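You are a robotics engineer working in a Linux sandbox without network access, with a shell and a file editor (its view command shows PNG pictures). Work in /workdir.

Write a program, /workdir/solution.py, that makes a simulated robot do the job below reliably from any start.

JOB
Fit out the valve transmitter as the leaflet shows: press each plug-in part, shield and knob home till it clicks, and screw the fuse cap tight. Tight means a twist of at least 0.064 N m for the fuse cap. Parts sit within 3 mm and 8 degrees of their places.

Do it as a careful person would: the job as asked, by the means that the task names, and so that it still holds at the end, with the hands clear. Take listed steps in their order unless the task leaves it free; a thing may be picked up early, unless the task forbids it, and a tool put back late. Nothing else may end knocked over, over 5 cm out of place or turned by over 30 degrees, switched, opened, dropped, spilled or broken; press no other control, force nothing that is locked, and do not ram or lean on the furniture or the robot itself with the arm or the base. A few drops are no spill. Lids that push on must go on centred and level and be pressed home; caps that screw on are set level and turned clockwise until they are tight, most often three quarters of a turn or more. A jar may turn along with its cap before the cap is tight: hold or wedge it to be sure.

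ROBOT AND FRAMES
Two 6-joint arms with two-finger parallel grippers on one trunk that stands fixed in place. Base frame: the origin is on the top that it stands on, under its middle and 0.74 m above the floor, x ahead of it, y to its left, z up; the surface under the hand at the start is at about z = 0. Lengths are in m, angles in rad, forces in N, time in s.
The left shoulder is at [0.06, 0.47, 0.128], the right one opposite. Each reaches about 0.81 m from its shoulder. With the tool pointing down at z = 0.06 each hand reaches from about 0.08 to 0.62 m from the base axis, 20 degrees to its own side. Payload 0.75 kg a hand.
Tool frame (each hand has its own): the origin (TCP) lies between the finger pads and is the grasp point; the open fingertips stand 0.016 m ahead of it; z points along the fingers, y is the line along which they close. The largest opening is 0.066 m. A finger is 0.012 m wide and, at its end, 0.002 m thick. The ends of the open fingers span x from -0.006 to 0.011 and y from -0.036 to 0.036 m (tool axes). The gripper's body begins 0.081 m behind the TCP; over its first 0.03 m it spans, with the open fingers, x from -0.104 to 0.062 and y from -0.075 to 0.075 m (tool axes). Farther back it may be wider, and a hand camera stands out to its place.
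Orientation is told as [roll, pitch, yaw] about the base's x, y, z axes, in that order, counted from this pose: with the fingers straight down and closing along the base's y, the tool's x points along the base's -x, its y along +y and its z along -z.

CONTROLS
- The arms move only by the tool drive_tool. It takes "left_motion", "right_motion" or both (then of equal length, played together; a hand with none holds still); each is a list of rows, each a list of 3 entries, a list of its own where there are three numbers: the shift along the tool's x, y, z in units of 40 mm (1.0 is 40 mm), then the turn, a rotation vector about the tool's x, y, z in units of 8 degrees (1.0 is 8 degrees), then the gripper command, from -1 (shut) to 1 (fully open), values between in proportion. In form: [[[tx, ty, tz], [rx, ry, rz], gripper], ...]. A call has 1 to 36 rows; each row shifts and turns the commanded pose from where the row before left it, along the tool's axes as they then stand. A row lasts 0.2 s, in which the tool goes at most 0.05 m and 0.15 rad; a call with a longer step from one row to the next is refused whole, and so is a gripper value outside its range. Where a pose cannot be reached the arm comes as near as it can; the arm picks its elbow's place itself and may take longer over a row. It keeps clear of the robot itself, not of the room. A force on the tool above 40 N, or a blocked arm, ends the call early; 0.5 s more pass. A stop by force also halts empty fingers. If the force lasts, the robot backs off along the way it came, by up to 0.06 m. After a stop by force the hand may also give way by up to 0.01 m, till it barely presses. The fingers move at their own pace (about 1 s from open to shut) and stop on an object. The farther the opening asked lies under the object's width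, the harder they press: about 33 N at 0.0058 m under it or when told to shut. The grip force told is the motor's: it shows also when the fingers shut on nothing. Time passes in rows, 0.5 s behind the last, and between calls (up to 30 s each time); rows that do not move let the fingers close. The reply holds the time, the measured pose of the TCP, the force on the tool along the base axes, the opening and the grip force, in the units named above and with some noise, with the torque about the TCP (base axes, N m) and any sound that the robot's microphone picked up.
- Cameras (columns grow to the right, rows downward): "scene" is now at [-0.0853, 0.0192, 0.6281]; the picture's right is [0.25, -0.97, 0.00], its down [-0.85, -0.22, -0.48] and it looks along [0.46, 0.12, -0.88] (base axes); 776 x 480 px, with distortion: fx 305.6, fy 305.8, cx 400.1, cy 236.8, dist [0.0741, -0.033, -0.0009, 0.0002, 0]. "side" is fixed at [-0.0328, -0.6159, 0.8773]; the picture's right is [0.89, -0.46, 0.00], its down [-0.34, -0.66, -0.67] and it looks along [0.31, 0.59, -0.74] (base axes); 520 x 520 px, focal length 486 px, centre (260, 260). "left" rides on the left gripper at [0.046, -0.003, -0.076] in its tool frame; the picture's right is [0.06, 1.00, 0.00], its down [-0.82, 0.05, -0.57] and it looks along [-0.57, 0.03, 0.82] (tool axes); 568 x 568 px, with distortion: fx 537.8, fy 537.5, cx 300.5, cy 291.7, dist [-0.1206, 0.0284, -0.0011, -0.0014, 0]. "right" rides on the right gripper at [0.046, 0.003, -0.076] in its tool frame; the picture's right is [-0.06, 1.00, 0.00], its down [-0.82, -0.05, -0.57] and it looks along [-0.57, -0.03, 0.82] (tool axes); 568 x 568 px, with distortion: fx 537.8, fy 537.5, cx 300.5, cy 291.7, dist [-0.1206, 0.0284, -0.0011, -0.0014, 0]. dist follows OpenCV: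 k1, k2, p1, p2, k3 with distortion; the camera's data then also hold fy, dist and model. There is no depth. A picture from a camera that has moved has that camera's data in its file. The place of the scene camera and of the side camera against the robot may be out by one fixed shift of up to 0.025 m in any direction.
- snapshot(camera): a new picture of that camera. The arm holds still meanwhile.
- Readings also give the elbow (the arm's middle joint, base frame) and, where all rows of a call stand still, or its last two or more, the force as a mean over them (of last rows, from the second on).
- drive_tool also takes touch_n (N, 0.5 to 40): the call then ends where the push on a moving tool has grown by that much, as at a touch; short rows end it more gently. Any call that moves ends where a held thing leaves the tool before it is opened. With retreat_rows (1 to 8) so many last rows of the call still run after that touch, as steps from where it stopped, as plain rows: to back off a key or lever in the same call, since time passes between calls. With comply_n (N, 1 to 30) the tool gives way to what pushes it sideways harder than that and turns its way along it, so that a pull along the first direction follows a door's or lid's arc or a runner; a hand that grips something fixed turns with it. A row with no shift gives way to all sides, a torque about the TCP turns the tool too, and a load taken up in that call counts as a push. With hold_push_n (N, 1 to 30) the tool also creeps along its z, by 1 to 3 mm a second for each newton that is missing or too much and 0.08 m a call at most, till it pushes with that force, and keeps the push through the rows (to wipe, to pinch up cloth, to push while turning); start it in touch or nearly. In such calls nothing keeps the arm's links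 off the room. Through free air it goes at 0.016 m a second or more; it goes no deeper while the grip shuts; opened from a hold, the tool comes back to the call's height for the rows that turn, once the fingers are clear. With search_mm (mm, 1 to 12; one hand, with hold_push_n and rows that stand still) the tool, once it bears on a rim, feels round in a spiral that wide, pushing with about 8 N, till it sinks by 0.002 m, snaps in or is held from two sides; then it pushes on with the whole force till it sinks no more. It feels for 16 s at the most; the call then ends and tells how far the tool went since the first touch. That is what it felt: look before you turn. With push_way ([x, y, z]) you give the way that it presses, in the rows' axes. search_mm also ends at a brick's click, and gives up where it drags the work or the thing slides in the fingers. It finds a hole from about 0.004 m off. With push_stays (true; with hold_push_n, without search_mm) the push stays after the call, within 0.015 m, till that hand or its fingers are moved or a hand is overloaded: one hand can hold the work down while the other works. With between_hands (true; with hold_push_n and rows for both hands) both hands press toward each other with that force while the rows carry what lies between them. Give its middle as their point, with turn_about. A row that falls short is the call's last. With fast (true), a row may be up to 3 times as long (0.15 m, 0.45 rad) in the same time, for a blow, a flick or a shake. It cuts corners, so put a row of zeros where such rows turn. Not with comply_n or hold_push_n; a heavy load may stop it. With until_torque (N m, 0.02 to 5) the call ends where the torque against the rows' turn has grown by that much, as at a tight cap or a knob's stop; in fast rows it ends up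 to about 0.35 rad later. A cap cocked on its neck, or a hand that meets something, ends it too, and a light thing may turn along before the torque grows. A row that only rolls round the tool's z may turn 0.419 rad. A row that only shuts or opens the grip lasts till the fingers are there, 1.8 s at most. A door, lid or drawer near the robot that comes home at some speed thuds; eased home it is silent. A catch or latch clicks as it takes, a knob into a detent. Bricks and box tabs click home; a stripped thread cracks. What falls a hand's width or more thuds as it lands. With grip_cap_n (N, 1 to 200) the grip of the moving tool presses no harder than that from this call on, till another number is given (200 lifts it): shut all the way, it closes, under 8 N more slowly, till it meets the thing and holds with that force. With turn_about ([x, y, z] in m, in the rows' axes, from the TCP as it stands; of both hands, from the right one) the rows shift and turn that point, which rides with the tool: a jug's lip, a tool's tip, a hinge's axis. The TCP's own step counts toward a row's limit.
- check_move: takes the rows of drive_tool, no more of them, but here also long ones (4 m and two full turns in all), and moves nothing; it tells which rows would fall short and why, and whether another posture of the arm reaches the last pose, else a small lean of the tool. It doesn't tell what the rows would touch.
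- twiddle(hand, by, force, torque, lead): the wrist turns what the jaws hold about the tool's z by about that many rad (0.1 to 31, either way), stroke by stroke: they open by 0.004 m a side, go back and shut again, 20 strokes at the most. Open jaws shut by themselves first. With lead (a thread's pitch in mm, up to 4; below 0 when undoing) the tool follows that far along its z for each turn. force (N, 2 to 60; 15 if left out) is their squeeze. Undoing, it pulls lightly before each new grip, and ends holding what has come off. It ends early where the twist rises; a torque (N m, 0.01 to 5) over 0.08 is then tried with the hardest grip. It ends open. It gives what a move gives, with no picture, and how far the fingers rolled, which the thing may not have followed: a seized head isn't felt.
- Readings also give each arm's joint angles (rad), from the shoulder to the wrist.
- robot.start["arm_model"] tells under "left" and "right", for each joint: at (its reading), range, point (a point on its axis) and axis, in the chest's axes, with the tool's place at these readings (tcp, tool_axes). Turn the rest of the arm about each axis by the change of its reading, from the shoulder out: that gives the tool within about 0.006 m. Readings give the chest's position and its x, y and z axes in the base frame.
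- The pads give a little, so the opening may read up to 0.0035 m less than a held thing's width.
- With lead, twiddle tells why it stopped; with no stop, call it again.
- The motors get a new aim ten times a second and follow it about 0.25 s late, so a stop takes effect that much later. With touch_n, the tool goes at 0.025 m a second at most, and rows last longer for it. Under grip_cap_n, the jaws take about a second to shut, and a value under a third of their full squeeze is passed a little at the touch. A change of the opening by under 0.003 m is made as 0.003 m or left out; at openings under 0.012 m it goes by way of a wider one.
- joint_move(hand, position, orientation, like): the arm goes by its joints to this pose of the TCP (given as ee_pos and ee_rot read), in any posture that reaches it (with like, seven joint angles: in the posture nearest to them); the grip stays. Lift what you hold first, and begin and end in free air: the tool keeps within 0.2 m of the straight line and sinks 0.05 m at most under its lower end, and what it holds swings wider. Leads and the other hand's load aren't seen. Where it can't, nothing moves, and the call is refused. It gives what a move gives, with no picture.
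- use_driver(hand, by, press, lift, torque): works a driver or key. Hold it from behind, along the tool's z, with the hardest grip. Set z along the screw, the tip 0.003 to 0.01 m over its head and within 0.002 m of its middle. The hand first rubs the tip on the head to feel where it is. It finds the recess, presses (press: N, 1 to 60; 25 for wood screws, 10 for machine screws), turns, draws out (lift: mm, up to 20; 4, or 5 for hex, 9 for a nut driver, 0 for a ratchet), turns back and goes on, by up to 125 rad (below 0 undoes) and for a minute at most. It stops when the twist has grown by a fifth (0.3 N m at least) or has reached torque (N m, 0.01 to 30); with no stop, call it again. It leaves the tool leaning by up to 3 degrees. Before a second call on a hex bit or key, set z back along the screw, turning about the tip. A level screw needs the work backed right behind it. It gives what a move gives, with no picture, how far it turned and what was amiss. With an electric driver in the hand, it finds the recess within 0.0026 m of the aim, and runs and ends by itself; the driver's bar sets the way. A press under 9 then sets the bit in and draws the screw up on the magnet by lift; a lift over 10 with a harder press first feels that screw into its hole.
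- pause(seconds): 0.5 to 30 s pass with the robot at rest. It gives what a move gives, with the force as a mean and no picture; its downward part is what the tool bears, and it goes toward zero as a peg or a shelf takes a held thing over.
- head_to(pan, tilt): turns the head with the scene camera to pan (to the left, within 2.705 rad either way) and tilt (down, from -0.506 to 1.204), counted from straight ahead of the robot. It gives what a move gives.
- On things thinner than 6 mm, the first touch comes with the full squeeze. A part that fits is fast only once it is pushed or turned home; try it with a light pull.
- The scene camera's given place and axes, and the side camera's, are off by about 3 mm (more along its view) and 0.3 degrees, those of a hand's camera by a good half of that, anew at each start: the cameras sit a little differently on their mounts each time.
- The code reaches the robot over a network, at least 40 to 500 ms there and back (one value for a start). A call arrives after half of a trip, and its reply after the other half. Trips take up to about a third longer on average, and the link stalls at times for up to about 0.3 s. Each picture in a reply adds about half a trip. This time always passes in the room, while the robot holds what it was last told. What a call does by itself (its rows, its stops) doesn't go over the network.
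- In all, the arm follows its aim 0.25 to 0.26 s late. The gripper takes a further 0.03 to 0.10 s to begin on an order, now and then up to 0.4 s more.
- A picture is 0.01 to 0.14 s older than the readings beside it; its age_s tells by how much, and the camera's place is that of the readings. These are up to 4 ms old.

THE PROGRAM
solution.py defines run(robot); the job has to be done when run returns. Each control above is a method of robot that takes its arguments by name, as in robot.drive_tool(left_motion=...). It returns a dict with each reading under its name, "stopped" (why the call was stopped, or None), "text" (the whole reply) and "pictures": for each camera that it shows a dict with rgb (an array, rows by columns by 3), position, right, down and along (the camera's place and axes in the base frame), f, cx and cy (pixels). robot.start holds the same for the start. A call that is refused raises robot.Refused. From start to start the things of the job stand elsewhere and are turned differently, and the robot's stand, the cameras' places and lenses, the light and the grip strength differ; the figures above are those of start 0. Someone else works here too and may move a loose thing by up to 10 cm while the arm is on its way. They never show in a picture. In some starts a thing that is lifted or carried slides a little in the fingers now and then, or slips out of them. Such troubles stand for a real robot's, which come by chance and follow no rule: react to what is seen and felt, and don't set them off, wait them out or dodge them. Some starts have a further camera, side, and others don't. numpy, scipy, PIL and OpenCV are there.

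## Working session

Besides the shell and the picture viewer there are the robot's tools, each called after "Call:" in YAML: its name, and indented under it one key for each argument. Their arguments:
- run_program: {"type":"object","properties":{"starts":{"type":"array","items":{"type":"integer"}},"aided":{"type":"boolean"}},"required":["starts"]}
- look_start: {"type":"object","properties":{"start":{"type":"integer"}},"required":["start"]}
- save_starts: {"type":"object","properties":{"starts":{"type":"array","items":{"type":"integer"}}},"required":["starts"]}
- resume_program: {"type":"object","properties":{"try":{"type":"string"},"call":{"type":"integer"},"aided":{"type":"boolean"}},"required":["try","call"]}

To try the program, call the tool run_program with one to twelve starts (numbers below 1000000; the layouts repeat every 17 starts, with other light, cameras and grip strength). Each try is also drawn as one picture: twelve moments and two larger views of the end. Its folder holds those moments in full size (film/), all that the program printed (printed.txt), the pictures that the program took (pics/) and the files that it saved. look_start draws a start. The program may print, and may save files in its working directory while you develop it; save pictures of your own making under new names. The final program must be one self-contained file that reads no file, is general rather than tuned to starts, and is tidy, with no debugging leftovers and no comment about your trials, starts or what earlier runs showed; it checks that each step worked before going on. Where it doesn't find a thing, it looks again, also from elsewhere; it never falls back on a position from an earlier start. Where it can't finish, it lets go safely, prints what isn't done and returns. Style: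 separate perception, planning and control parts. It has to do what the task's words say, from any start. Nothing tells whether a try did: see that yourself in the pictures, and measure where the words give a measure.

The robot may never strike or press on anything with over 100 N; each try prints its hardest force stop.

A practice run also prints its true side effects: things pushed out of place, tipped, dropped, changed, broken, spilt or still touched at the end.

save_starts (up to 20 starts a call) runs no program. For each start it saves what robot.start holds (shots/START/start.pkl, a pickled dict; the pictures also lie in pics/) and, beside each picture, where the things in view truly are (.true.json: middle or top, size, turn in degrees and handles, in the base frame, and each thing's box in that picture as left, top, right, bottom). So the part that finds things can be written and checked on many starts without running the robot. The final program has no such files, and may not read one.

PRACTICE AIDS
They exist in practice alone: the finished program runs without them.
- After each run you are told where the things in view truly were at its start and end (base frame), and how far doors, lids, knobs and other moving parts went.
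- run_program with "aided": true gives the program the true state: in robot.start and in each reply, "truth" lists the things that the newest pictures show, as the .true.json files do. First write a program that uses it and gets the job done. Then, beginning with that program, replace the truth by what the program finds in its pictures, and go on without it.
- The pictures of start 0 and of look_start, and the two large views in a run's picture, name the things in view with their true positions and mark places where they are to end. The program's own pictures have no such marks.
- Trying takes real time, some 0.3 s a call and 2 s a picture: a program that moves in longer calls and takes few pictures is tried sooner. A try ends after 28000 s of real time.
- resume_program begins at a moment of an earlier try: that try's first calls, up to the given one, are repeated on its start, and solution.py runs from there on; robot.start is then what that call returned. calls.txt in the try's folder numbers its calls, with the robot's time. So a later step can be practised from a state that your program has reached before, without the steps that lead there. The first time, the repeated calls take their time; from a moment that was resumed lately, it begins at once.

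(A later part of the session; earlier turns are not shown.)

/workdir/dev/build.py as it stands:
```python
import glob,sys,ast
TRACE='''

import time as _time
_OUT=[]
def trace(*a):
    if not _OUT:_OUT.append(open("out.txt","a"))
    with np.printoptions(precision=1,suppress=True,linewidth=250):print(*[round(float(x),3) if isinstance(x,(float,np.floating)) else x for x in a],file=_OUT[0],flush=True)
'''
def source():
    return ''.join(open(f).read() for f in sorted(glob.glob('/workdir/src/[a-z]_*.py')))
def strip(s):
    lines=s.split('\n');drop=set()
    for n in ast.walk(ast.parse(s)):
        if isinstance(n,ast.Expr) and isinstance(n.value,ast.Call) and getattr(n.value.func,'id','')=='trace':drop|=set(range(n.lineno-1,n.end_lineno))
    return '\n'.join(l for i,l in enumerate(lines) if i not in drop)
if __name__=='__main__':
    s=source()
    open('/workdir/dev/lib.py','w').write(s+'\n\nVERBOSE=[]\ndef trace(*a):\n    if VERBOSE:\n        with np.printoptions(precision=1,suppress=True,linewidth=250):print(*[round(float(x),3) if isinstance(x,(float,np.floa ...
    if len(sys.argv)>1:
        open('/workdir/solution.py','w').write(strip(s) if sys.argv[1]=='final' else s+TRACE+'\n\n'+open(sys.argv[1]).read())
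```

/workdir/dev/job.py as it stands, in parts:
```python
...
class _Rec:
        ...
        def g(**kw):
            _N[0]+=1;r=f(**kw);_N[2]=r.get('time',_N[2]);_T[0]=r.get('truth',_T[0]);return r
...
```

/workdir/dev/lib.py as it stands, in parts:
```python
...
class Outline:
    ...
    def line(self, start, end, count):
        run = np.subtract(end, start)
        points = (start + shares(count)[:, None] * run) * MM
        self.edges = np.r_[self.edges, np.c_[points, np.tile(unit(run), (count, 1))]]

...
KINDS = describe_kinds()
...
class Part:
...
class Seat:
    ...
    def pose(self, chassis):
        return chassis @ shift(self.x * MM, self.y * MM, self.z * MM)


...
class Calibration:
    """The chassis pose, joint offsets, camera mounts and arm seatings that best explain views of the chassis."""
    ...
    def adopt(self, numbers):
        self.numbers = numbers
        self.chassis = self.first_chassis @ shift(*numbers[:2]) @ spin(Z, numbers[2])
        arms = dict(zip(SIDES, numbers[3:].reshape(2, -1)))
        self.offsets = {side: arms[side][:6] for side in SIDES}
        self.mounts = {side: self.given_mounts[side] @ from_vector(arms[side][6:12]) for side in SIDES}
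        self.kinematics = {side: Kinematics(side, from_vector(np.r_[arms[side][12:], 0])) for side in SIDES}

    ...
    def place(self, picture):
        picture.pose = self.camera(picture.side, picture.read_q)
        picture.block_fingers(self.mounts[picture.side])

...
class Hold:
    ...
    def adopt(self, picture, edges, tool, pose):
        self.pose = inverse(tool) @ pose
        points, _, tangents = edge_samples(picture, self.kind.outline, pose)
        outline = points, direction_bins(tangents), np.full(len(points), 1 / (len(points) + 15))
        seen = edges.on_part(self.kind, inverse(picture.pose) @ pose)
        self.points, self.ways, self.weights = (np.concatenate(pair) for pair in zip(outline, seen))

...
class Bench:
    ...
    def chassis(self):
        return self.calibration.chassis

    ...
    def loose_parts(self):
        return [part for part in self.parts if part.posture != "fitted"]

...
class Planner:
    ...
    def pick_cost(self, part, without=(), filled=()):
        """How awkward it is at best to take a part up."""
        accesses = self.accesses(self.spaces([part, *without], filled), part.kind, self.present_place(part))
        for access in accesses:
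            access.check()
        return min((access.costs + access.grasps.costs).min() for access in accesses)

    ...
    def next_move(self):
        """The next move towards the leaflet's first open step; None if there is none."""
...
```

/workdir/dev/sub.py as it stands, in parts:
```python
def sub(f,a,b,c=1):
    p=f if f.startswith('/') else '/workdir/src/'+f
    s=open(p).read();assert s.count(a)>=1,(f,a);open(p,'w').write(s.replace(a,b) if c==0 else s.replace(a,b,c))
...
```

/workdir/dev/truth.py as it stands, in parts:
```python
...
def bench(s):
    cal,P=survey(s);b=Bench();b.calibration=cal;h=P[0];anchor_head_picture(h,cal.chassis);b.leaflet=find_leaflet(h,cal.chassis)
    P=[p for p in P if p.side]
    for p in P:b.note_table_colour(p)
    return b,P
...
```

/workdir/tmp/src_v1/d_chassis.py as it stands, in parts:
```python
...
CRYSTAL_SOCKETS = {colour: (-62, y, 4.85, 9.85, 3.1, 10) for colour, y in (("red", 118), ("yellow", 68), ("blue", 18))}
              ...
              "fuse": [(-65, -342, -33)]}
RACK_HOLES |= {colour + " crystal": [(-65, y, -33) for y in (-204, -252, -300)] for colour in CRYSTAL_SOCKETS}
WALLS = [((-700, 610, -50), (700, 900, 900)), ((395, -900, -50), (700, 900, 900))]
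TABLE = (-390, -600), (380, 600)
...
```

View /workdir/tmp/a.png

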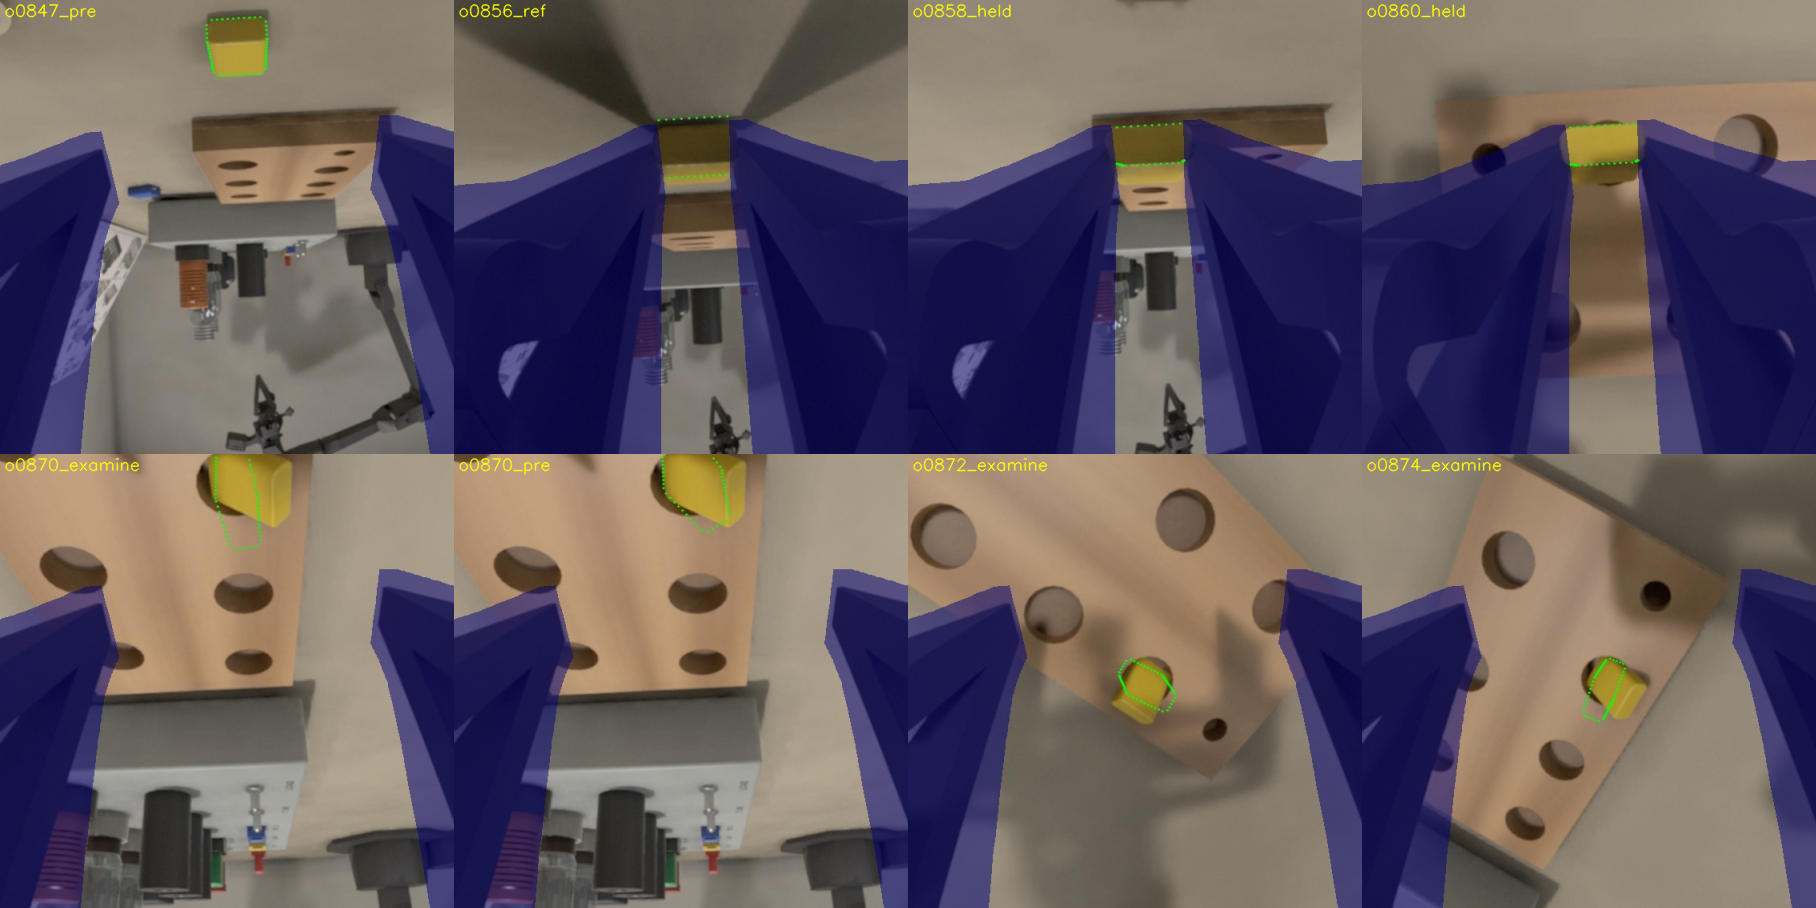

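```bash
cd /workdir; cat dev/t25.py; cat dev/truth.py; cat src/m_paths.py
```

```text
from truth import *
import sys,time,copy
np.set_printoptions(precision=3,suppress=True,linewidth=200)
def load(s):
    b,P=bench(s);F=pickle.load(open(f'/workdir/tmp/d{s}.pkl','rb'))[0];b.surveyed=True
    b.parts=[Part(KINDS[p.kind.name],p.pose,p.posture,p.score) for p in F]
    for p in b.parts:
        if p.kind.name=='shield':
            o=min([o for o in truth(s) if o[0]=='shield'],key=lambda o:np.linalg.norm(o[1]-p.middle))
            if np.cos(np.arctan2(p.pose[1,2],p.pose[0,2])-np.radians(o[2]['yaw']))<-0.5:p.pose=p.pose@end_for_end(p.kind)
    return b
def tau(g):return int(round(np.degrees(np.arctan2(np.hypot(g[0,0],g[1,0])*0+g[2,0],-g[2,2]))))
if __name__=='__main__':
  for s in map(int,sys.argv[1:]):
    b=load(s);pl=Planner(b);seats=leaflet_steps();t0=time.time();line=[];n=0;tries=0
    while seats:
        m=pl.next_move(seats);tries+=1
        if m is None or tries>7:
            ps=[p for p in b.loose_parts() if p.kind.name==seats[0].kind]
            line.append('\n   FAIL %s %s\n  '%(seats[0].kind,[((p.middle*1e3).round().tolist(),((p.middle-b.chassis[:3,3])*1e3).round().tolist()[:2],int(np.degrees(np.arctan2(p.pose[1,2],p.pose[0,2]))),round(pl.pick_cost(p),1)) for p in ps]))
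            if ps:ps[0].pose,ps[0].posture=seats[0].pose(b.chassis),'fitted'
            seats.pop(0);tries=0;continue
        n+=1;line.append('%s%s:%s%d%s(%.0f)'%('' if m.part.kind.name==seats[0].kind else '*',''.join(w[:3] for w in m.part.kind.name.split()),m.side[0],tau(m.grasp),'' if m.place.seat else '>'+m.place.posture[:4],m.cost))
        m.part.pose,m.part.posture=m.end.pose,m.place.posture
        if m.place.seat:seats.pop(0);tries=0
    print(s,n,'%.0fs'%(time.time()-t0),' '.join(line),flush=True)
from data import *
import json
RUNS={0:(13,0),1:(12,1),2:(13,2),**{s:(14,s) for s in(3,5,6,7,8)},**{s:(17,s) for s in(4,9,10,11,12,13,14,15,16)}}
def survey(s):return pickle.load(open('/workdir/tmp/c%d_%d.pkl'%RUNS[s],'rb'))
NAMES={'anode cooler':'cooler','cartridge fuse':'fuse','tank coil':'coil','antenna relay':'relay','valve shield':'shield'}
def truth(s):
    out=[]
    for f in sorted(glob.glob(f'/workdir/shots/{s%17}/pics/*.true.json')):
        d=json.load(open(f));d=d if isinstance(d,list) else d.get('things',d)
        for t in d:
            if 'centre' not in t:continue
            n=NAMES.get(t['name'],t['name']);c=np.array(t['centre'])
            if not any(n==o[0] and np.linalg.norm(c-o[1])<0.004 for o in out):out.append((n,c,t))
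    return out
def bench(s):
    cal,P=survey(s);b=Bench();b.calibration=cal;h=P[0];anchor_head_picture(h,cal.chassis);b.leaflet=find_leaflet(h,cal.chassis)
    P=[p for p in P if p.side]
    for p in P:b.note_table_colour(p)
    return b,P
def run_bench(run):
    import pics
    cal,d=pics.state(run);b=Bench();b.calibration=cal;b.leaflet=d['leaflet'];P=[]
    last=pickle.load(open('/workdir/runs/%s/state0.pkl'%run,'rb'))['call']
    for n,f in pics.files(run).items():
        s=f.split('_')[-1][:-4]
        if n>last or s not in SIDES:continue
        j=json.load(open(f[:-3]+'json'));j['rgb']=cv2.imread(f)[...,::-1].copy()
        p=Picture(j,s,NOMINAL[s].joints(camera_pose(j)@inverse(cal.given_mounts[s])),0.066);cal.place(p);b.note_table_colour(p);P.append(p)
    return b,P
def any_bench(name):
    return (bench(int(name)),int(name)) if name.isdigit() else (run_bench(name),int(name.split('start')[1])%17)


# ======================================================================
# Planning: free space and paths
# ======================================================================

FAR = 0.04
TRAVEL_CLEARANCE = 0.012
JOINT_WEIGHT = np.array([1.6, 1.6, 1.3, 0.8, 0.8, 0.6])
NO_LOAD = np.zeros((0, 4))


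def arm_balls(kinematics, q, opening, load=NO_LOAD):
    """Centres (..., n, 3) and radii (n) of the balls on the upper arm, the forearm and the hand."""
    hand = np.concatenate([GRIPPER_BALLS, finger_balls(opening), load])
    groups = zip(kinematics.links(q), (UPPER_ARM_BALLS, FOREARM_BALLS, hand))
    return [(move_points(pose, balls[:, :3]), balls[:, 3]) for pose, balls in groups]


def gap_between(centres, radii, other_centres, other_radii):
    squares = (centres ** 2).sum(-1)[..., :, None] + (other_centres ** 2).sum(-1)[..., None, :]
    apart = np.sqrt(np.maximum(squares - 2 * centres @ np.swapaxes(other_centres, -1, -2), 0))
    return (apart - radii[:, None] - other_radii).min((-1, -2), initial=FAR + 0.02)


def gap_to_solids(centres, radii, solids, gap):
    """Narrows the gaps found so far, up to FAR, by those between each set of balls (m, n, 3) and the solids."""
    gap = np.minimum(gap, FAR)
    low, high = (centres - radii[:, None]).min(1), (centres + radii[:, None]).max(1)
    for solid in solids:
        middle = solid.pose[:3, 3]
        apart = np.maximum(low - middle - solid.extent, middle - solid.extent - high).max(1)
        near = (apart < gap) & (gap > -0.006)
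        if near.any():
            gap[near] = np.minimum(gap[near], (solid.distance(centres[near]) - radii).min(1))
    return gap


class FreeSpace:
    """What one arm has to keep clear of at present."""

    def __init__(self, kinematics, offsets, table_height, solids, other_q):
        side = kinematics.side
        self.side, self.kinematics, self.table_height = side, kinematics, table_height
        self.low, self.high = JOINT_RANGE[side] + offsets
        self.solids = solids + base_solids(OTHER_SIDE[side]) + POLE_SOLIDS
        groups = arm_balls(NOMINAL[OTHER_SIDE[side]], other_q, FULL_OPENING)
        centres, radii = (np.concatenate(column) for column in zip(*groups))
        self.other_arm = centres[radii > 0.012], radii[radii > 0.012] + 0.03

    def joint_room(self, q):
        """How far the joint nearest to its limit is from it; negative where q is out of range."""
        return np.nan_to_num(np.minimum(q - self.low, self.high - q).min(-1), nan=-1.0)

    def clearance(self, q, opening, load=NO_LOAD):
        """The least gap, up to FAR, at each of the postures q (m, 6); negative where one is not usable."""
        return self.gaps(q, opening, load).min(0)

    def gaps(self, q, opening, load=NO_LOAD):
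        """As clearance, with the gap between the table and the fingertips or their load told apart."""
        gaps = np.full((2, len(q)), -1.0)
        usable = np.flatnonzero(self.joint_room(q) > 0)
        for start in range(0, len(usable), 400):
            chunk = usable[start:start + 400]
            gaps[:, chunk] = self._gaps(q[chunk], opening, load)
        return gaps

    def _gaps(self, q, opening, load):
        upper, fore, hand = arm_balls(self.kinematics, q, opening, load)
        heights = hand[0][..., Z] - hand[1] - self.table_height
        own = len(GRIPPER_BALLS)
        gap = np.minimum(heights[:, :own].min(1), (fore[0][..., Z] - fore[1]).min(1) - self.table_height)
        for balls, solids in ((hand, self.solids + base_solids(self.side)), (fore, self.solids), (upper, self.solids)):
            gap = gap_to_solids(*balls, solids, gap)
        clear = gap > -0.002
        bulky = hand[1] > 0.012
        upper, fore = (upper[0][clear], upper[1]), (fore[0][clear], fore[1])
        body = hand[0][clear][:, bulky], hand[1][bulky]
        sticking_out = hand[0][clear, :own - 3], hand[1][:own - 3]
        gap[clear] = np.min([gap[clear], gap_between(*body, *upper) - 0.015, gap_between(*sticking_out, *fore) + 0.025,
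                             gap_between(*body, *self.other_arm), gap_between(*fore, *self.other_arm)], axis=0)
        return gap, heights[:, own:].min(1)


def joint_distance(a, b):
    return np.linalg.norm((a - b) * JOINT_WEIGHT, axis=-1)


def joint_line(start, end, step=0.03):
    return np.linspace(start, end, int(joint_distance(start, end) / step) + 2)


def straight_line(kinematics, start, end, step=0.004):
    """Postures that take the tool straight from one pose to another."""
    change = to_vector(inverse(start) @ end)
    count = int(max(np.linalg.norm(change[:3]), 0.1 * np.linalg.norm(change[3:])) / step) + 2
    return kinematics.joints(np.array([blend(start, end, share) for share in np.linspace(0, 1, count)]))


class PathFinder:
    """Finds a way between two postures, as a list of corners in joint space."""

    def __init__(self, space, start, goal, opening, load):
        self.space, self.opening, self.load = space, opening, load
        self.ends = np.array([start, goal])
        self.end_gaps = space.clearance(self.ends, opening, load)
        self.random = np.random.default_rng(0)

    def is_free(self, a, b):
        line = joint_line(a, b)
        from_ends = joint_distance(line[:, None], self.ends)
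        needed = np.minimum(TRAVEL_CLEARANCE, (self.end_gaps - 0.001 + 0.03 * from_ends).min(1))
        return (self.space.clearance(line, self.opening, self.load) >= needed).all()

    def raised(self, q):
        """Postures with the tool straight above where it is at q."""
        kinematics = self.space.kinematics
        above = kinematics.joints(shift(z=np.array([0.03, 0.07, 0.12])) @ kinematics.tool(q))
        return [q] + [p for p in above if self.space.joint_room(p) > 0 and self.is_free(q, p)]

    def find(self):
        start, goal = self.ends
        if self.is_free(start, goal):
            return [start, goal]
        trees = [[[end, p] for p in self.raised(end)] for end in (start, goal)]
        for a, b in sorted(itertools.product(*trees), key=lambda pair: sum(joint_distance(*w) for w in pair)):
            if self.is_free(a[-1], b[-1]):
                return self.shortened(a + b[::-1])
        for round_number in range(600):
            low = np.maximum(self.ends.min(0) - 0.3 - round_number / 200, self.space.low)
            high = np.minimum(self.ends.max(0) + 0.3 + round_number / 200, self.space.high)
            sample = self.random.uniform(low, high)
            if self.space.clearance(sample[None], self.opening, self.load)[0] < TRAVEL_CLEARANCE:
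                continue
            ways = [self.extend(tree, sample) for tree in trees]
            if all(ways):
                return self.shortened(ways[0] + ways[1][::-1])
        return None

    def extend(self, tree, sample):
        for way in sorted(tree, key=lambda w: joint_distance(w[-1], sample))[:3]:
            if self.is_free(way[-1], sample):
                tree.append(way + [sample])
                return tree[-1]
        return None

    def shortened(self, corners):
        for _ in range(2):
            dense = [q for a, b in zip(corners, corners[1:]) for q in joint_line(a, b, 0.4)[:-1]] + [corners[-1]]
            corners, i = [dense[0]], 0
            while i < len(dense) - 1:
                i = next((j for j in range(len(dense) - 1, i + 1, -1) if self.is_free(dense[i], dense[j])), i + 1)
                corners.append(dense[i])
            corners.reverse()
        return corners
```

```bash
cd /workdir; cat src/b_robot.py src/r_arm.py src/n_views.py
```

```text
# ======================================================================
# The robot: kinematics and outline
# ======================================================================

SIDES = ("left", "right")
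OTHER_SIDE = {"left": "right", "right": "left"}
SHOULDER = {"left": np.array([0.06, 0.47, 0.128]), "right": np.array([0.06, -0.47, 0.128])}
JOINT_SIGN = {"left": np.array([-1.0, 1, 1, -1, 1, -1]), "right": np.ones(6)}
ELBOW = (0.05955, 0.0, 0.3)
FOREARM = 0.3
HAND = 0.1997
FULL_OPENING = 0.066
FINGERS_DOWN = np.diag([-1.0, 1.0, -1.0, 1.0])
# The wrist is only ever bent one way, so that no path crosses its straight posture.
JOINT_RANGE = {
    "left": np.array([(-1.335, -1.3, 0.3, -3.0, 0.25, -3.0), (1.1, 1.18, 2.95, 3.0, 2.17, 3.0)]),
    "right": np.array([(-1.1, -1.3, 0.3, -3.0, 0.25, -3.0), (1.335, 1.18, 2.95, 3.0, 2.17, 3.0)])}


class Kinematics:
    """An arm's links; `seating` is how its base is shifted and tilted from where it should be."""

    def __init__(self, side, seating=np.eye(4)):
        self.side = side
        self.base = shift(*SHOULDER[side]) @ seating

    def links(self, q):
        """Poses of the upper arm, the forearm and the tool at joint angles q (..., 6)."""
        upper = self.base @ spin(Z, q[..., 0]) @ spin(Y, q[..., 1])
        fore = upper @ shift(*ELBOW) @ spin(Y, q[..., 2] - np.pi / 2)
        wrist = fore @ shift(x=FOREARM) @ spin(X, q[..., 3]) @ spin(Y, q[..., 4]) @ spin(X, q[..., 5])
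        return upper, fore, wrist @ shift(x=HAND) @ spin(Y, np.pi / 2)

    def tool(self, q):
        return self.links(q)[2]

    def joints(self, tool):
        """Joint angles for tool poses; nan where the wrist is out of reach."""
        tool = inverse(self.base) @ tool
        wrist = tool[..., :3, 3] - HAND * tool[..., :3, Z]
        out = np.hypot(wrist[..., X], wrist[..., Y])
        span = np.hypot(out, wrist[..., Z])
        upper, slant = np.hypot(ELBOW[X], ELBOW[Z]), np.arctan2(ELBOW[X], ELBOW[Z])
        with np.errstate(invalid="ignore", divide="ignore"):
            at_shoulder = np.arccos((upper ** 2 + span ** 2 - FOREARM ** 2) / (2 * upper * span))
            at_elbow = np.arccos((upper ** 2 + FOREARM ** 2 - span ** 2) / (2 * upper * FOREARM))
            waist = np.arctan2(wrist[..., Y], wrist[..., X])
            shoulder = np.pi / 2 - np.arctan2(wrist[..., Z], out) - at_shoulder - slant
            elbow = np.pi - at_elbow + slant
            rest = inverse(spin(Z, waist) @ spin(Y, shoulder + elbow - np.pi / 2)) @ tool @ spin(Y, -np.pi / 2)
            return np.stack([waist, shoulder, elbow, np.arctan2(rest[..., 1, 0], -rest[..., 2, 0]),
                             np.arccos(np.clip(rest[..., 0, 0], -1, 1)),
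                             np.arctan2(rest[..., 0, 1], rest[..., 0, 2])], -1)

    def axes(self, q):
        """Direction of each joint's axis, and a point on it."""
        upper, fore, tool = self.links(q)
        wrist = (fore @ shift(x=FOREARM))[:3, 3]
        pitch = (fore @ spin(X, q[3]))[:3, Y]
        axes = np.array([self.base[:3, Z], upper[:3, Y], fore[:3, Y], fore[:3, X], pitch, tool[:3, Z]])
        return axes, np.array([upper[:3, 3], upper[:3, 3], fore[:3, 3], wrist, wrist, wrist])

    def jacobian(self, q, point):
        """Shift of a point on the tool, and the tool's turn, per radian of each joint."""
        axes, origins = self.axes(q)
        return np.c_[np.cross(axes, point - origins), axes].T

    def gravity_torque(self, q):
        upper, fore, tool = self.links(q)
        axes, origins = self.axes(q)
        links = ((0.79, upper @ (0.02, 0, 0.2, 1), 2), (0.85, fore @ (0.2, 0, 0, 1), 3),
                 (0.75, tool @ (-0.008, 0, -0.105, 1), 6))
        torque = np.zeros(6)
        for mass, centre, carriers in links:
            moments = np.cross(centre[:3] - origins, -9.81 * mass * UP)
            torque[:carriers] += (moments * axes).sum(1)[:carriers]
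        return torque


NOMINAL = {side: Kinematics(side) for side in SIDES}


def ball_row(start, end, count, radius):
    return np.c_[np.linspace(start, end, count), np.full(count, radius)]


# A finger's cross-sections in the tool frame (mm): z, least x, most x, thickness.
FINGER = np.array([(16, -6, 11, 2), (12, -6, 11.5, 3.8), (8, -6, 12, 5.5), (4, -6.5, 12.5, 7.3), (0, -7, 13, 9),
                   (-5, -9.5, 14, 11), (-11, -12, 15, 14), (-20, -17, 17, 18), (-30, -22, 22, 22),
                   (-41, -28, 27, 26), (-55, -30, 30, 27), (-70, -30, 30, 27)]) * MM
# Balls (x, y, z, radius) that cover the links, with the clearance they are to keep.
UPPER_ARM_BALLS = ball_row((0, 0, 0.11), (0, 0, 0.29), 5, 0.052)
FOREARM_BALLS = np.r_[ball_row((0, 0, 0), (0.06, 0, 0), 2, 0.06), ball_row((0.11, 0, 0), (0.3, 0, 0), 6, 0.047)]
GRIPPER_BALLS = np.concatenate([
    ball_row((-0.014, -0.066, -0.087), (-0.014, 0.066, -0.087), 8, 0.019),
    ball_row((0.012, -0.066, -0.087), (0.012, 0.066, -0.087), 8, 0.019),
    ball_row((0.054, 0, -0.085), (0.03, 0, -0.1), 2, 0.02),
    ball_row((-0.093, -0.012, -0.106), (-0.093, 0.012, -0.106), 2, 0.022),
    ball_row((-0.082, 0, -0.124), (-0.05, 0, -0.122), 2, 0.034),
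    ball_row((-0.01, 0, -0.12), (0, 0, -0.17), 3, 0.04)])


def finger_balls(opening):
    rows = []
    for z, least, most, thickness in FINGER:
        radius = thickness / 2
        for sign in (-1, 1):
            y = sign * (opening / 2 + radius)
            ends = (least + radius, y, min(z, 0.015)), (most - radius, y, min(z, 0.015))
            rows.append(ball_row(*ends, 3, radius))
    return np.concatenate(rows)


def base_solids(side):
    """An arm's eight-sided foot plate, its turntable, and the girth round that which the robot keeps the hand from."""
    foot = shift(*SHOULDER[side][:2])
    plate = [Solid.box(foot @ spin(Z, k * np.pi / 4), (-0.1035, 0.1035), (-0.043, 0.043), (0, 0.013)) for k in range(4)]
    return plate + [Solid.post(foot, 0.093, 0, 0.18), Solid.post(foot, 0.108, 0.04, 0.09)]


POLE_SOLIDS = [Solid.post(shift(), 0.06, 0, 0.05), Solid.post(shift(), 0.04, 0, 0.8)]


# ======================================================================
# Control: one arm
# ======================================================================

ROW_SHIFT, ROW_TURN = 0.04, 8 * DEG
MAX_ROWS = 36
LEAST_SHIFT = 0.00013       # a row that shifts by less is not carried out
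# For each joint: torque to the radian, its lag at rest and through friction, and how far these vary between arms.
STIFFNESS = np.array([170.0, 265.0, 250.0, 68.0, 120.0, 18.0])
LAGS = np.array([(0, -3.1, 4.9, 0, 0, 0), (2.6, 8.4, 6.2, 1.8, 3.0, 3.2)]) * 1e-3
LAG_SPREAD = np.array([(1, 1.3, 2.2, 1.5, 1.5, 0.7), (0.6, 1.3, 1.2, 0.9, 0.8, 0.5)]) * 1e-3
STICKING_PER_NM = np.array([0, 1.58, 0.36, 2.0, 0, 0]) * 1e-3
SAG_SHARE = 0.73


class Arm:
    """Moves one arm by its joints, making up for their sag and friction."""

    def __init__(self, robot, side):
        self.robot, self.side = robot, side
        self.nominal = self.kinematics = NOMINAL[side]
        self.offsets = np.zeros(6)
        self.lags, self.lag_doubt = LAGS.copy(), np.diag(LAG_SPREAD.ravel() ** 2)
        self.clicks = 0         # latches heard to take, less those heard to let go
        self.note(robot.start)
        self.aim = self.read_pose
        self.grip = 1.0

    def note(self, reply):
        """Takes in the readings of a reply."""
        self.reply = reply
        turn = Rotation.from_euler("xyz", reply[self.side + "_ee_rot"]).as_matrix()
        self.read_pose = make_pose(turn, reply[self.side + "_ee_pos"]) @ FINGERS_DOWN
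        self.read_q = self.nominal.joints(self.read_pose)
        self.opening = reply[self.side + "_opening"]
        sounds = re.findall(r"\w+", str(reply.get("heard") or ""))
        self.clicks += sounds.count("snap") - sounds.count("pop")
        trace("HEARD", sounds)

    @property
    def q(self):
        return self.read_q + self.offsets

    @property
    def tool(self):
        return self.kinematics.tool(self.q)

    def joint_aim(self, q, heading=0.0, exerted=0.0):
        """The aims under which the arm is at q, with the joints going the ways of heading and exerting torques."""
        weight = self.nominal.gravity_torque(q)
        sticking = self.lags[1] + STICKING_PER_NM * np.abs(weight - exerted)
        return q - self.offsets + self.lags[0] + (exerted - SAG_SHARE * weight) / STIFFNESS + heading * sticking

    def learn_lags(self, aim, heading):
        """Refines the lags from where a slow, free move has left the joints."""
        effect = np.c_[np.eye(6), np.diag(heading)]
        wobble = 0.004 * np.linalg.inv(self.kinematics.jacobian(self.q, self.tool[:3, 3]))[:, 3:]
        noise = wobble @ wobble.T + np.diag(0.0018 ** 2 + (2 * LAGS[1] * (heading == 0)) ** 2)
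        surprise = aim - self.joint_aim(self.q, heading)
        weight = np.linalg.inv(effect @ self.lag_doubt @ effect.T + noise)
        if surprise @ weight @ surprise < 60:
            gain = self.lag_doubt @ effect.T @ weight
            self.lags += (gain @ surprise).reshape(2, 6)
            self.lag_doubt += 0.02 * np.diag(LAG_SPREAD.ravel() ** 2) - gain @ effect @ self.lag_doubt

    def relax(self):
        """Makes the present posture the commanded one, which also clears what error the rows have summed up."""
        q = self.joint_aim(self.q)
        aim = self.nominal.tool(q)
        angles = Rotation.from_matrix((aim @ FINGERS_DOWN)[:3, :3]).as_euler("xyz")
        try:
            self.note(self.robot.joint_move(hand=self.side, position=aim[:3, 3].tolist(), orientation=angles.tolist(),
                                            like=np.insert(q * JOINT_SIGN[self.side], 2, 0).tolist()))
            self.aim = aim
        except self.robot.Refused as refusal:
            trace("   relax refused", refusal)
            self.aim = self.read_pose

    def send(self, aims):
        """Plays joint aims, a row each unless the step is too long. Returns why the robot stopped early, or None."""
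        poses, rows = [self.aim], []
        for pose in self.nominal.tool(np.array(aims)):
            start, whole = poses[-1], to_vector(inverse(poses[-1]) @ pose)
            count = int(max(np.linalg.norm(whole[:3]) / 0.048, np.linalg.norm(whole[3:]) / 0.146)) + 1
            if np.linalg.norm(whole[:3]) < LEAST_SHIFT:
                pose[:3, 3] = start[:3, 3]
            poses += [blend(start, pose, (k + 1) / count) for k in range(count)]
        for before, after in zip(poses, poses[1:]):
            step = to_vector(inverse(before) @ after)
            rows.append([(step[:3] / ROW_SHIFT).tolist(), (step[3:] / ROW_TURN).tolist(), self.grip])
        for first in range(0, len(rows), MAX_ROWS):
            try:
                self.note(self.robot.drive_tool(**{self.side + "_motion": rows[first:first + MAX_ROWS]}))
                reason = self.reply["stopped"] or ("out of reach" if "out of reach" in self.reply["text"] else None)
            except self.robot.Refused as refusal:
                reason = str(refusal)
            if reason:
                trace("   STOPPED", reason)
                self.relax()
                return reason
            self.aim = poses[min(first + MAX_ROWS, len(rows))]
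        return None

    def paced(self, path, pace):
        """The postures of a path at which the rows end, easing in and out."""
        poses = self.nominal.tool(path)
        steps = inverse(poses[:-1]) @ poses[1:]
        turns = Rotation.from_matrix(steps[:, :3, :3]).magnitude()
        effort = np.max([np.linalg.norm(steps[:, :3, 3], axis=1) / ROW_SHIFT, turns / ROW_TURN * 1.1,
                         np.abs(np.diff(path, axis=0)).max(1) / 0.17], axis=0)
        done = np.r_[0, np.cumsum(effort + 1e-9)] / pace
        rows = int(np.ceil(done[-1])) + 2
        ease = np.minimum(np.minimum(np.arange(rows) + 1, rows - np.arange(rows)) / 2, 1)
        marks = np.cumsum(ease) / ease.sum() * done[-1]
        return np.array([np.interp(marks, done, column) for column in path.T]).T

    def follow(self, path, pace=0.85, learn=False):
        """Goes along closely spaced postures and comes to rest at the last."""
        postures = self.paced(np.array(path), pace)
        moves = np.diff(np.r_[[self.q], postures], axis=0)
        heading, aims = np.zeros(6), []
        for q, move in zip(postures, moves):
            heading = np.where(np.abs(move) > 1e-4, np.sign(move), heading)
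            aims.append(self.joint_aim(q, heading))
        stopped = self.send(aims + [aims[-1], self.joint_aim(postures[-1])])
        if learn and not stopped:
            self.learn_lags(aims[-1], heading)
        return stopped

    def go_straight(self, tool, pace=0.4, learn=False):
        path = straight_line(self.kinematics, self.tool, tool)
        if np.isnan(path).any():
            return "out of reach"
        return self.follow(path, pace, learn)

    def miss(self, tool, point):
        """How far a point on the tool, given in its frame, is from where it would be at that tool pose; and the turn."""
        error = to_vector(shift(*-point) @ inverse(tool) @ self.tool @ shift(*point))
        return np.r_[tool[:3, :3] @ error[:3], tool[:3, :3] @ error[3:]]

    def settle(self, tool, point=np.zeros(3), tolerance=0.001, tries=5):
        """Nudges the joints until a point on the tool is in place; says whether it got there."""
        goal = self.kinematics.joints(tool)
        for attempt in range(tries + 1):
            miss = self.miss(tool, point)
            trace("   settle", miss * 1e3, (self.q - goal) * 1e3)
            if np.linalg.norm(miss * (1, 1, 0.3, 0.03, 0.03, 0.015)) < tolerance * (1 + 0.1 * attempt):
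                return True
            if attempt == tries or np.isnan(goal).any():
                return False
            error = goal - self.q
            heading = np.where(np.abs(error) > np.maximum(0.0011, 0.25 * LAGS[1]), np.sign(error), 0)
            rest, aim = self.joint_aim(goal), self.joint_aim(goal, heading)
            if not self.send([aim, aim, aim, rest]):
                self.learn_lags(aim, heading)
        return False

    def set_grip(self, opening, **options):
        """Opens or closes the fingers; an opening of 0 grips."""
        self.grip = float(np.clip(2 * opening / FULL_OPENING - 1, -1, 1))
        self.note(self.robot.drive_tool(**{self.side + "_motion": [[[0.0] * 3, [0.0] * 3, self.grip]]}, **options))

    def open_to(self, opening):
        if abs(self.opening - opening) > 0.0015 or self.grip == -1:
            self.set_grip(opening)

    def blend_to(self, aim, rows):
        start = self.nominal.joints(self.aim)
        rows = max(rows, int(np.abs(aim - start).sum() / 0.12) + 1)
        return self.send(list(np.linspace(start, aim, rows + 1)[1:]) + [aim])

    def push(self, tool, point, force, rolling=False):
        """Bears down with a force at a point of the base frame, going towards a tool pose."""
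        q = self.kinematics.joints(tool)
        if np.isnan(q).any():
            return "out of reach"
        jacobian = self.kinematics.jacobian(q, point)
        heading = np.clip(np.linalg.solve(jacobian, np.r_[-UP, 0, 0, -rolling]) / 0.3, -1, 1)
        return self.blend_to(self.joint_aim(q, heading, -force * jacobian[Z]), 2)

    def ease_off(self):
        self.blend_to(self.joint_aim(self.q), 3)


# ======================================================================
# Planning: where to look from
# ======================================================================

def camera_ring(target, distances, tilts, bearings=12, rolls=12):
    """Camera poses that look at a target from above and from all round."""
    grid = np.meshgrid(distances, np.array(tilts) * DEG, np.arange(bearings) * 2 * np.pi / bearings,
                       np.arange(rolls) * 2 * np.pi / rolls)
    distance, tilt, bearing, roll = (column.ravel() for column in grid)
    cameras = shift(*target) @ spin(Z, bearing) @ spin(Y, tilt) @ shift(z=distance) @ spin(X, np.pi) @ spin(Z, roll)
    return cameras[(tilt > 0) | (bearing == 0)]


def reachable_views(space, mount, cameras):
    """Those cameras that the arm can safely take up, and its postures for them."""
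    q = space.kinematics.joints(cameras @ inverse(mount))
    usable = space.joint_room(q) > 0.04
    usable[usable] = space.clearance(q[usable], FULL_OPENING) > 0.015
    return cameras[usable], q[usable]


def nearest_first(start, postures):
    """The postures in an order that makes for a short tour."""
    left, tour = list(postures), []
    while left:
        start = left.pop(int(np.argmin([joint_distance(start, q) for q in left])))
        tour.append(start)
    return tour


def calibration_views(space, mount, chassis, count, taken):
    """Views of the chassis in postures that differ as much as may be."""
    rings = [camera_ring((chassis @ (0, y, 0, 1))[:3], (0.2, 0.26), (15, 35, 50)) for y in (-0.04, 0.04)]
    postures = reachable_views(space, mount, np.concatenate(rings))[1]
    chosen = list(taken)
    for _ in range(min(count, len(postures))):
        unlike = np.linalg.norm((postures[:, None] - chosen) * (2, 1, 1, 1, 1, 0.7), axis=2).min(1)
        chosen.append(postures[unlike.argmax()])
    return chosen[len(taken):]


def in_sight(picture, cameras, points, screens):
    """For each camera pose, which points it would show well; the picture lends its lens and finger mask."""
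    seen = move_points(inverse(cameras), points)
    pixels = picture.pixels(seen)
    shows = seen[..., Z] > 0.05
    for step in ((0, 0), (-22, 0), (22, 0), (0, 22), (0, -22)):
        shows &= picture.shows(pixels + step)
    eyes = cameras[:, :3, 3]
    shows &= unit(eyes[:, None] - points)[..., Z] > np.cos(42 * DEG)
    for row, eye in zip(shows, eyes):
        row[row] = ~screened(points[row], eye, screens, 6 * MM)
    return shows


def covering_views(views, sights, wanted, least_gain):
    """Picks views, (camera, item) pairs, until each point is in sight as often as wanted, as far as that goes."""
    wanted, sights, chosen = wanted.copy(), sights.copy(), []
    eyes = np.array([camera[:3, 3] for camera, _ in views])
    while len(views):
        gain = sights @ np.maximum(wanted, 0) ** 2
        best = gain.argmax()
        if gain[best] < least_gain:
            break
        chosen.append(views[best][1])
        wanted -= sights[best]
        sights[np.linalg.norm(eyes - eyes[best], axis=1) < 0.07] &= ~sights[best]
    return chosen


def close_view(spaces, mounts, point, direction, screens, postures):
    """The side and posture for a close look at a point, as nearly as may be from a direction; None if there is none."""
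    cameras = camera_ring(point, (0.13, 0.18), (10, 25, 40, 55), 16)
    facing = unit(cameras[:, :3, 3] - point) @ direction
    cameras = cameras[facing > 0.3]
    eyes = np.unique(cameras[:, :3, 3].round(6), axis=0)
    hidden = np.array([eye for eye in eyes if screened(point[None], eye, screens, 0.004)[0]]).reshape(-1, 3)
    cameras = cameras[np.linalg.norm(cameras[:, None, :3, 3] - hidden, axis=2).min(1, initial=1) > 0.001]
    options = []
    for space in spaces:
        for camera, q in zip(*reachable_views(space, mounts[space.side], cameras)):
            ray = camera[:3, 3] - point
            merit = unit(ray) @ direction - 2 * np.linalg.norm(ray) - 0.03 * joint_distance(q, postures[space.side])
            options.append((merit, space.side, q))
    return max(options, key=lambda option: option[0])[1:] if options else None


def view_before_grasp(space, mount, tool, rise, point, least_opening):
    """A posture near a grasp from which the hand's camera sees a point, and the opening to have there; or None."""
    steps = [(rise, 0), (rise, 0.03), (0.02, 0.04), (0.02, 0.07), (0.005, 0.06), (rise + 0.03, 0.05)]
    tools = np.array([shift(z=up) @ tool @ shift(z=-back) for up, back in steps])
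    seen = unit(move_points(inverse(tools @ mount), point[None])[:, 0])
    q = space.kinematics.joints(tools)
    for least_facing, opening in itertools.product(np.cos([17 * DEG, 25 * DEG]), (FULL_OPENING, least_opening)):
        usable = (seen[:, Z] > least_facing) & (space.joint_room(q) > 0.02) & (space.clearance(q, opening) > 0.006)
        if usable.any():
            return q[usable.argmax()], opening
    return None
```

```bash
cd /workdir; cat dev/t15.py; ls tmp/f*.pkl; cat dev/sub.py; cat dev/pics.py
```

```text
from truth import *
import time,sys
np.set_printoptions(precision=2,suppress=True,linewidth=200)
for name in sys.argv[1:]:
    (b,P),s=any_bench(name);t=time.time();pts=b.open_table(0.02)
    tv=TopView(P,pts.min(0)[:2]-.02,pts.max(0)[:2]+.02,b.screens(),b.is_open);T=truth(s)
    for ap in (False,True):b.parts+=find_parts(tv,P,b,ap)
    D=pickle.load(open(f'/workdir/tmp/d{s}.pkl','rb'))[0];out=[]
    for c in b.parts:
        o=min([d for d in D if d.kind.name==c.kind.name],key=lambda d:np.linalg.norm(d.middle-c.middle),default=None)
        e=1e3*np.linalg.norm((o.middle-c.middle)[:2]) if o else 999;flip=o is not None and o.pose[:3,2]@c.pose[:3,2]<0.5
        if e>9 or flip and c.kind.name!='shield' or c.score<SURE_SCORE:out.append('%s %s s%.2f c%.2f%s%s'%(c.kind.name,c.posture[:2],c.score,c.certainty,' FAR%d %s'%(e,(c.middle*1e3).round()) if e>9 else '',' FLIP'*bool(flip)))
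    print(name,len(b.parts),dict(b.lacking()),'%.0fs'%(time.time()-t),'unsure',sum(c.certainty<.2 for c in b.parts),out,flush=True)
    pickle.dump([(p.kind.name,p.pose,p.posture,p.score,p.certainty) for p in b.parts],open('/workdir/tmp/f%s.pkl'%name,'wb'))
tmp/f0.pkl
tmp/f023_start1.pkl
tmp/f024_start2.pkl
tmp/f024_start7.pkl
tmp/f1.pkl
tmp/f10.pkl
tmp/f11.pkl
tmp/f12.pkl
tmp/f13.pkl
tmp/f14.pkl
tmp/f15.pkl
tmp/f16.pkl
tmp/f2.pkl
tmp/f3.pkl
tmp/f4.pkl
tmp/f5.pkl
tmp/f6.pkl
tmp/f7.pkl
tmp/f8.pkl
tmp/f9.pkl
tmp/fr.pkl
def sub(f,a,b,c=1):
    p=f if f.startswith('/') else '/workdir/src/'+f
    s=open(p).read();assert s.count(a)>=1,(f,a);open(p,'w').write(s.replace(a,b) if c==0 else s.replace(a,b,c))
def cut(f,a,b,new):
    p='/workdir/src/'+f;s=open(p).read();i=s.index(a);j=s.index(b,i) if b else len(s);open(p,'w').write(s[:i]+new+s[j:])
import pickle,glob,sys,json,numpy as np,cv2
sys.path.insert(0,'/workdir/dev')
import lib
def records(run):
    f=open('/workdir/runs/%s/pics.pkl'%run,'rb');out=[]
    while True:
        try:out.append(pickle.load(f))
        except EOFError:break
    return out
_F={}
def files(run):
    if run not in _F:
        d='/workdir/runs/%s/'%run
        calls=[int(l.split()[0]) for l in open(d+'calls.txt') if 'snapshot' in l]
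        F=sorted((f for f in glob.glob(d+'pics/*.png') if '/000_' not in f),key=lambda f:int(f.split('/')[-1].split('_')[0]))
        _F[run]=dict(zip(calls,F))
    return _F[run]
def picture(run,m):
    if m['n'] not in files(run):return None
    p=object.__new__(lib.Picture)
    p.rgb=cv2.imread(files(run)[m['n']])[...,::-1].copy()
    p.side,p.read_q,p.opening,p.pose,p.lens,p.distortion,p.table,p.n=m['side'],m['read_q'],m['opening'],m['pose'],m['lens'],m['dist'],m['table'],m['n']
    p.size=np.array(p.rgb.shape[1::-1]);p._tones=None;p.blocked=np.zeros(p.rgb.shape[:2],bool)
    p.mount=mount(run,m['side']);p.block_fingers(p.mount)
    return p
_M={}
def state(run):
    if run not in _M:
        d=pickle.load(open(sorted(glob.glob('/workdir/runs/%s/state*.pkl'%run))[0],'rb'))
        c=lib.Calibration(d['mounts'],d['first']);c.adopt(d['numbers']);_M[run]=(c,d)
    return _M[run]
def mount(run,side):return state(run)[0].mounts[side]
def sheet(ims,cols,path='/workdir/tmp/a.png'):
    h=max(i.shape[0] for i in ims);w=max(i.shape[1] for i in ims);rows=-(-len(ims)//cols)
    S=np.zeros((rows*h,cols*w,3),'u1')
    for k,i in enumerate(ims):S[k//cols*h:k//cols*h+i.shape[0],k%cols*w:k%cols*w+i.shape[1]]=i
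    cv2.imwrite(path,S[...,::-1])
def bright(p):return (255*(p.rgb/255)**0.7).astype('u1')
```

```bash
cd /workdir; export OMP_NUM_THREADS=1 OPENBLAS_NUM_THREADS=1
python - <<'E'
import sys;sys.path.insert(0,'dev')
from sub import *
sub('d_chassis.py','''RACK_HOLES |= {colour + " crystal": [(-65, y, -33) for y in (-204, -252, -300)] for colour in CRYSTAL_SOCKETS}\n''','')
E
python dev/build.py dev/job.py
cat > dev/t25.py <<'E'
from truth import *
import sys,time,copy,os,lib
np.set_printoptions(precision=3,suppress=True,linewidth=200)
lib.trace=lambda *a:None
def load(s):
    f=f'/workdir/tmp/b{s}.pkl'
    if not os.path.exists(f):
        b,P=bench(s);c=b.calibration;pickle.dump((c.given_mounts,c.first_chassis,c.numbers,b.leaflet),open(f,'wb'))
    m,first,numbers,leaflet=pickle.load(open(f,'rb'));b=Bench();b.calibration=Calibration(m,first);b.calibration.adopt(numbers);b.leaflet=leaflet;b.surveyed=True
    b.parts=[Part(KINDS[p[0]],*p[1:]) for p in pickle.load(open(f'/workdir/tmp/f{s}.pkl','rb'))]
    return b
def tau(g):return int(round(np.degrees(np.arctan2(g[2,0],-g[2,2]))))
def sim(s,upto=19):
    b=load(s);pl=Planner(b);seats=pl.open_seats;t0=time.time();line=[];n=0;tries=0
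    while len(seats)>19-upto:
        m=pl.next_move();tries+=1
        if m is None or tries>7:
            ps=[p for p in b.loose_parts() if p.kind.name==seats[0].kind]
            line.append('\n   FAIL %s %s\n  '%(seats[0].kind,[((p.middle*1e3).round().tolist(),((p.middle-b.chassis[:3,3])*1e3).round().tolist()[:2],int(np.degrees(np.arctan2(p.pose[1,2],p.pose[0,2]))),round(pl.pick_cost(p),1)) for p in ps]))
            if ps:ps[0].pose,ps[0].posture,ps[0].seat=seats[0].pose(b.chassis),'fitted',seats[0]
            seats.pop(0);tries=0;continue
        n+=1
        if not m.place.seat or m.cost>16:line.append('%s%s:%s%d%s(%.0f)'%('' if m.part.kind.name==seats[0].kind else '*',''.join(w[:3] for w in m.part.kind.name.split()),m.side[0],tau(m.grasp),'' if m.place.seat else '>'+m.place.posture[:4],m.cost))
        m.part.pose,m.part.posture,m.part.seat=m.end.pose,m.place.posture,m.place.seat
        if m.place.seat:seats.remove(m.place.seat);tries=0
    print(s,n,'%.0fs'%(time.time()-t0),' '.join(line),flush=True);return b,pl
if __name__=='__main__':
    for s in map(int,sys.argv[1:]):sim(s)
E
cd dev; (timeout 560 python t25.py 0 1 2 3 4 5 6 7 8 > ../tmp/s1.txt 2>&1 &) ; timeout 560 python t25.py 9 10 11 12 13 14 15 16 > ../tmp/s2.txt 2>&1; sleep 15; cat ../tmp/s1.txt ../tmp/s2.txt
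```

```text
0 20 110s coi:l-95>lyin(21) smaval:r-110>lyin(22) smaval:r-85(17) shi:r-75(18) shi:r80(16) redcry:r75>lyin(31) redcry:l35(19) 
   FAIL yellow crystal [([190.0, -169.0, 4.0], [-156.0, -208.0], 173, np.float64(2.4))]
   
   FAIL blue crystal [([432.0, -158.0, 5.0], [87.0, -197.0], 21, np.float64(4.4))]
  
1 20 122s outval:l-100>lyin(23) shi:r120>lyin(22) shi:r70>lyin(26) rel:l-100>lyin(27) 
   FAIL red crystal [([292.0, -504.0, 5.0], [-50.0, -495.0], -82, np.float64(2.1))]
   
   FAIL yellow crystal [([186.0, -469.0, 5.0], [-156.0, -460.0], -11, np.float64(3.7))]
   
   FAIL blue crystal [([160.0, -315.0, 5.0], [-182.0, -306.0], 177, np.float64(2.6))]
  
2 18 86s outval:l-80(17) smaval:r105>lyin(22) smaval:r-110>lyin(22) 
   FAIL red crystal [([482.0, -271.0, 4.0], [135.0, -259.0], -6, np.float64(2.2))]
   
   FAIL yellow crystal [([454.0, -356.0, 5.0], [107.0, -344.0], -8, np.float64(2.3))]
   
   FAIL blue crystal [([495.0, -147.0, 5.0], [148.0, -135.0], -34, np.float64(3.1))]
  
3 18 93s outval:r-65(16) shi:r-105>lyin(21) rel:l110>lyin(26) 
   FAIL red crystal [([503.0, -20.0, 5.0], [158.0, -7.0], -71, np.float64(inf))]
   
   FAIL yellow crystal [([504.0, -141.0, 5.0], [158.0, -128.0], -122, np.float64(3.2))]
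   
   FAIL blue crystal [([395.0, -408.0, 5.0], [49.0, -395.0], -97, np.float64(2.2))]
  
4 21 92s coi:l95>lyin(22) outval:l-115>lyin(21) smaval:r105>lyin(23) smaval:r85>lyin(36) rel:l-110>lyin(26) 
   FAIL red crystal [([146.0, -83.0, 5.0], [-152.0, -122.0], 94, np.float64(5.3))]
   
   FAIL yellow crystal [([417.0, -411.0, 5.0], [119.0, -451.0], -83, np.float64(2.1))]
   
   FAIL blue crystal [([454.0, -109.0, 5.0], [156.0, -149.0], -144, np.float64(3.1))]
  
9 19 93s coi:l100>lyin(23) smaval:r-85(17) shi:r-70(21) shi:r-115>lyin(24) rel:l-130>lyin(28) 
   FAIL red crystal [([427.0, -139.0, 4.0], [132.0, -179.0], 78, np.float64(2.9))]
   
   FAIL yellow crystal [([409.0, -236.0, 5.0], [114.0, -276.0], 177, np.float64(2.0))]
   
   FAIL blue crystal [([361.0, -164.0, 5.0], [67.0, -204.0], -82, np.float64(2.5))]
  
10 20 106s *smaval:r75>lyin(31) outval:l110>lyin(21) smaval:r120>lyin(21) shi:r115>lyin(21) rel:l45(16) 
   FAIL red crystal [([214.0, -275.0, 5.0], [-131.0, -268.0], -48, np.float64(2.3))]
   
   FAIL yellow crystal [([470.0, -412.0, 4.0], [125.0, -405.0], -119, np.float64(2.0))]
   
   FAIL blue crystal [([273.0, -487.0, 5.0], [-72.0, -480.0], -15, np.float64(2.1))]
  
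11 21 76s smaval:r-100>lyin(22) rel:l90>lyin(23) redcry:r-75>lyin(44) redcry:l70>lyin(32) redcry:l35(19) 
   FAIL yellow crystal [([360.0, -403.0, 5.0], [13.0, -392.0], -89, np.float64(2.2))]
   
   FAIL blue crystal [([314.0, -471.0, 5.0], [-33.0, -459.0], -37, np.float64(2.0))]
  
12 20 86s rel:l-95>lyin(25) redcry:r-140>lyin(45) redcry:l100>lyin(30) redcry:l35(19) 
   FAIL yellow crystal [([167.0, -240.0, 4.0], [-184.0, -232.0], 85, np.float64(2.4))]
   
   FAIL blue crystal [([508.0, -89.0, 5.0], [156.0, -81.0], 91, np.float64(5.9))]
  
13 21 94s outval:l-80(16) smaval:r115>lyin(22) smaval:r-95>lyin(25) redcry:r55>lyin(44) redcry:l-80>lyin(30) redcry:l35(19) 
   FAIL yellow crystal [([252.0, -414.0, 4.0], [-93.0, -405.0], 149, np.float64(2.4))]
   
   FAIL blue crystal [([145.0, -29.0, 5.0], [-201.0, -21.0], -83, np.float64(5.4))]
  
```

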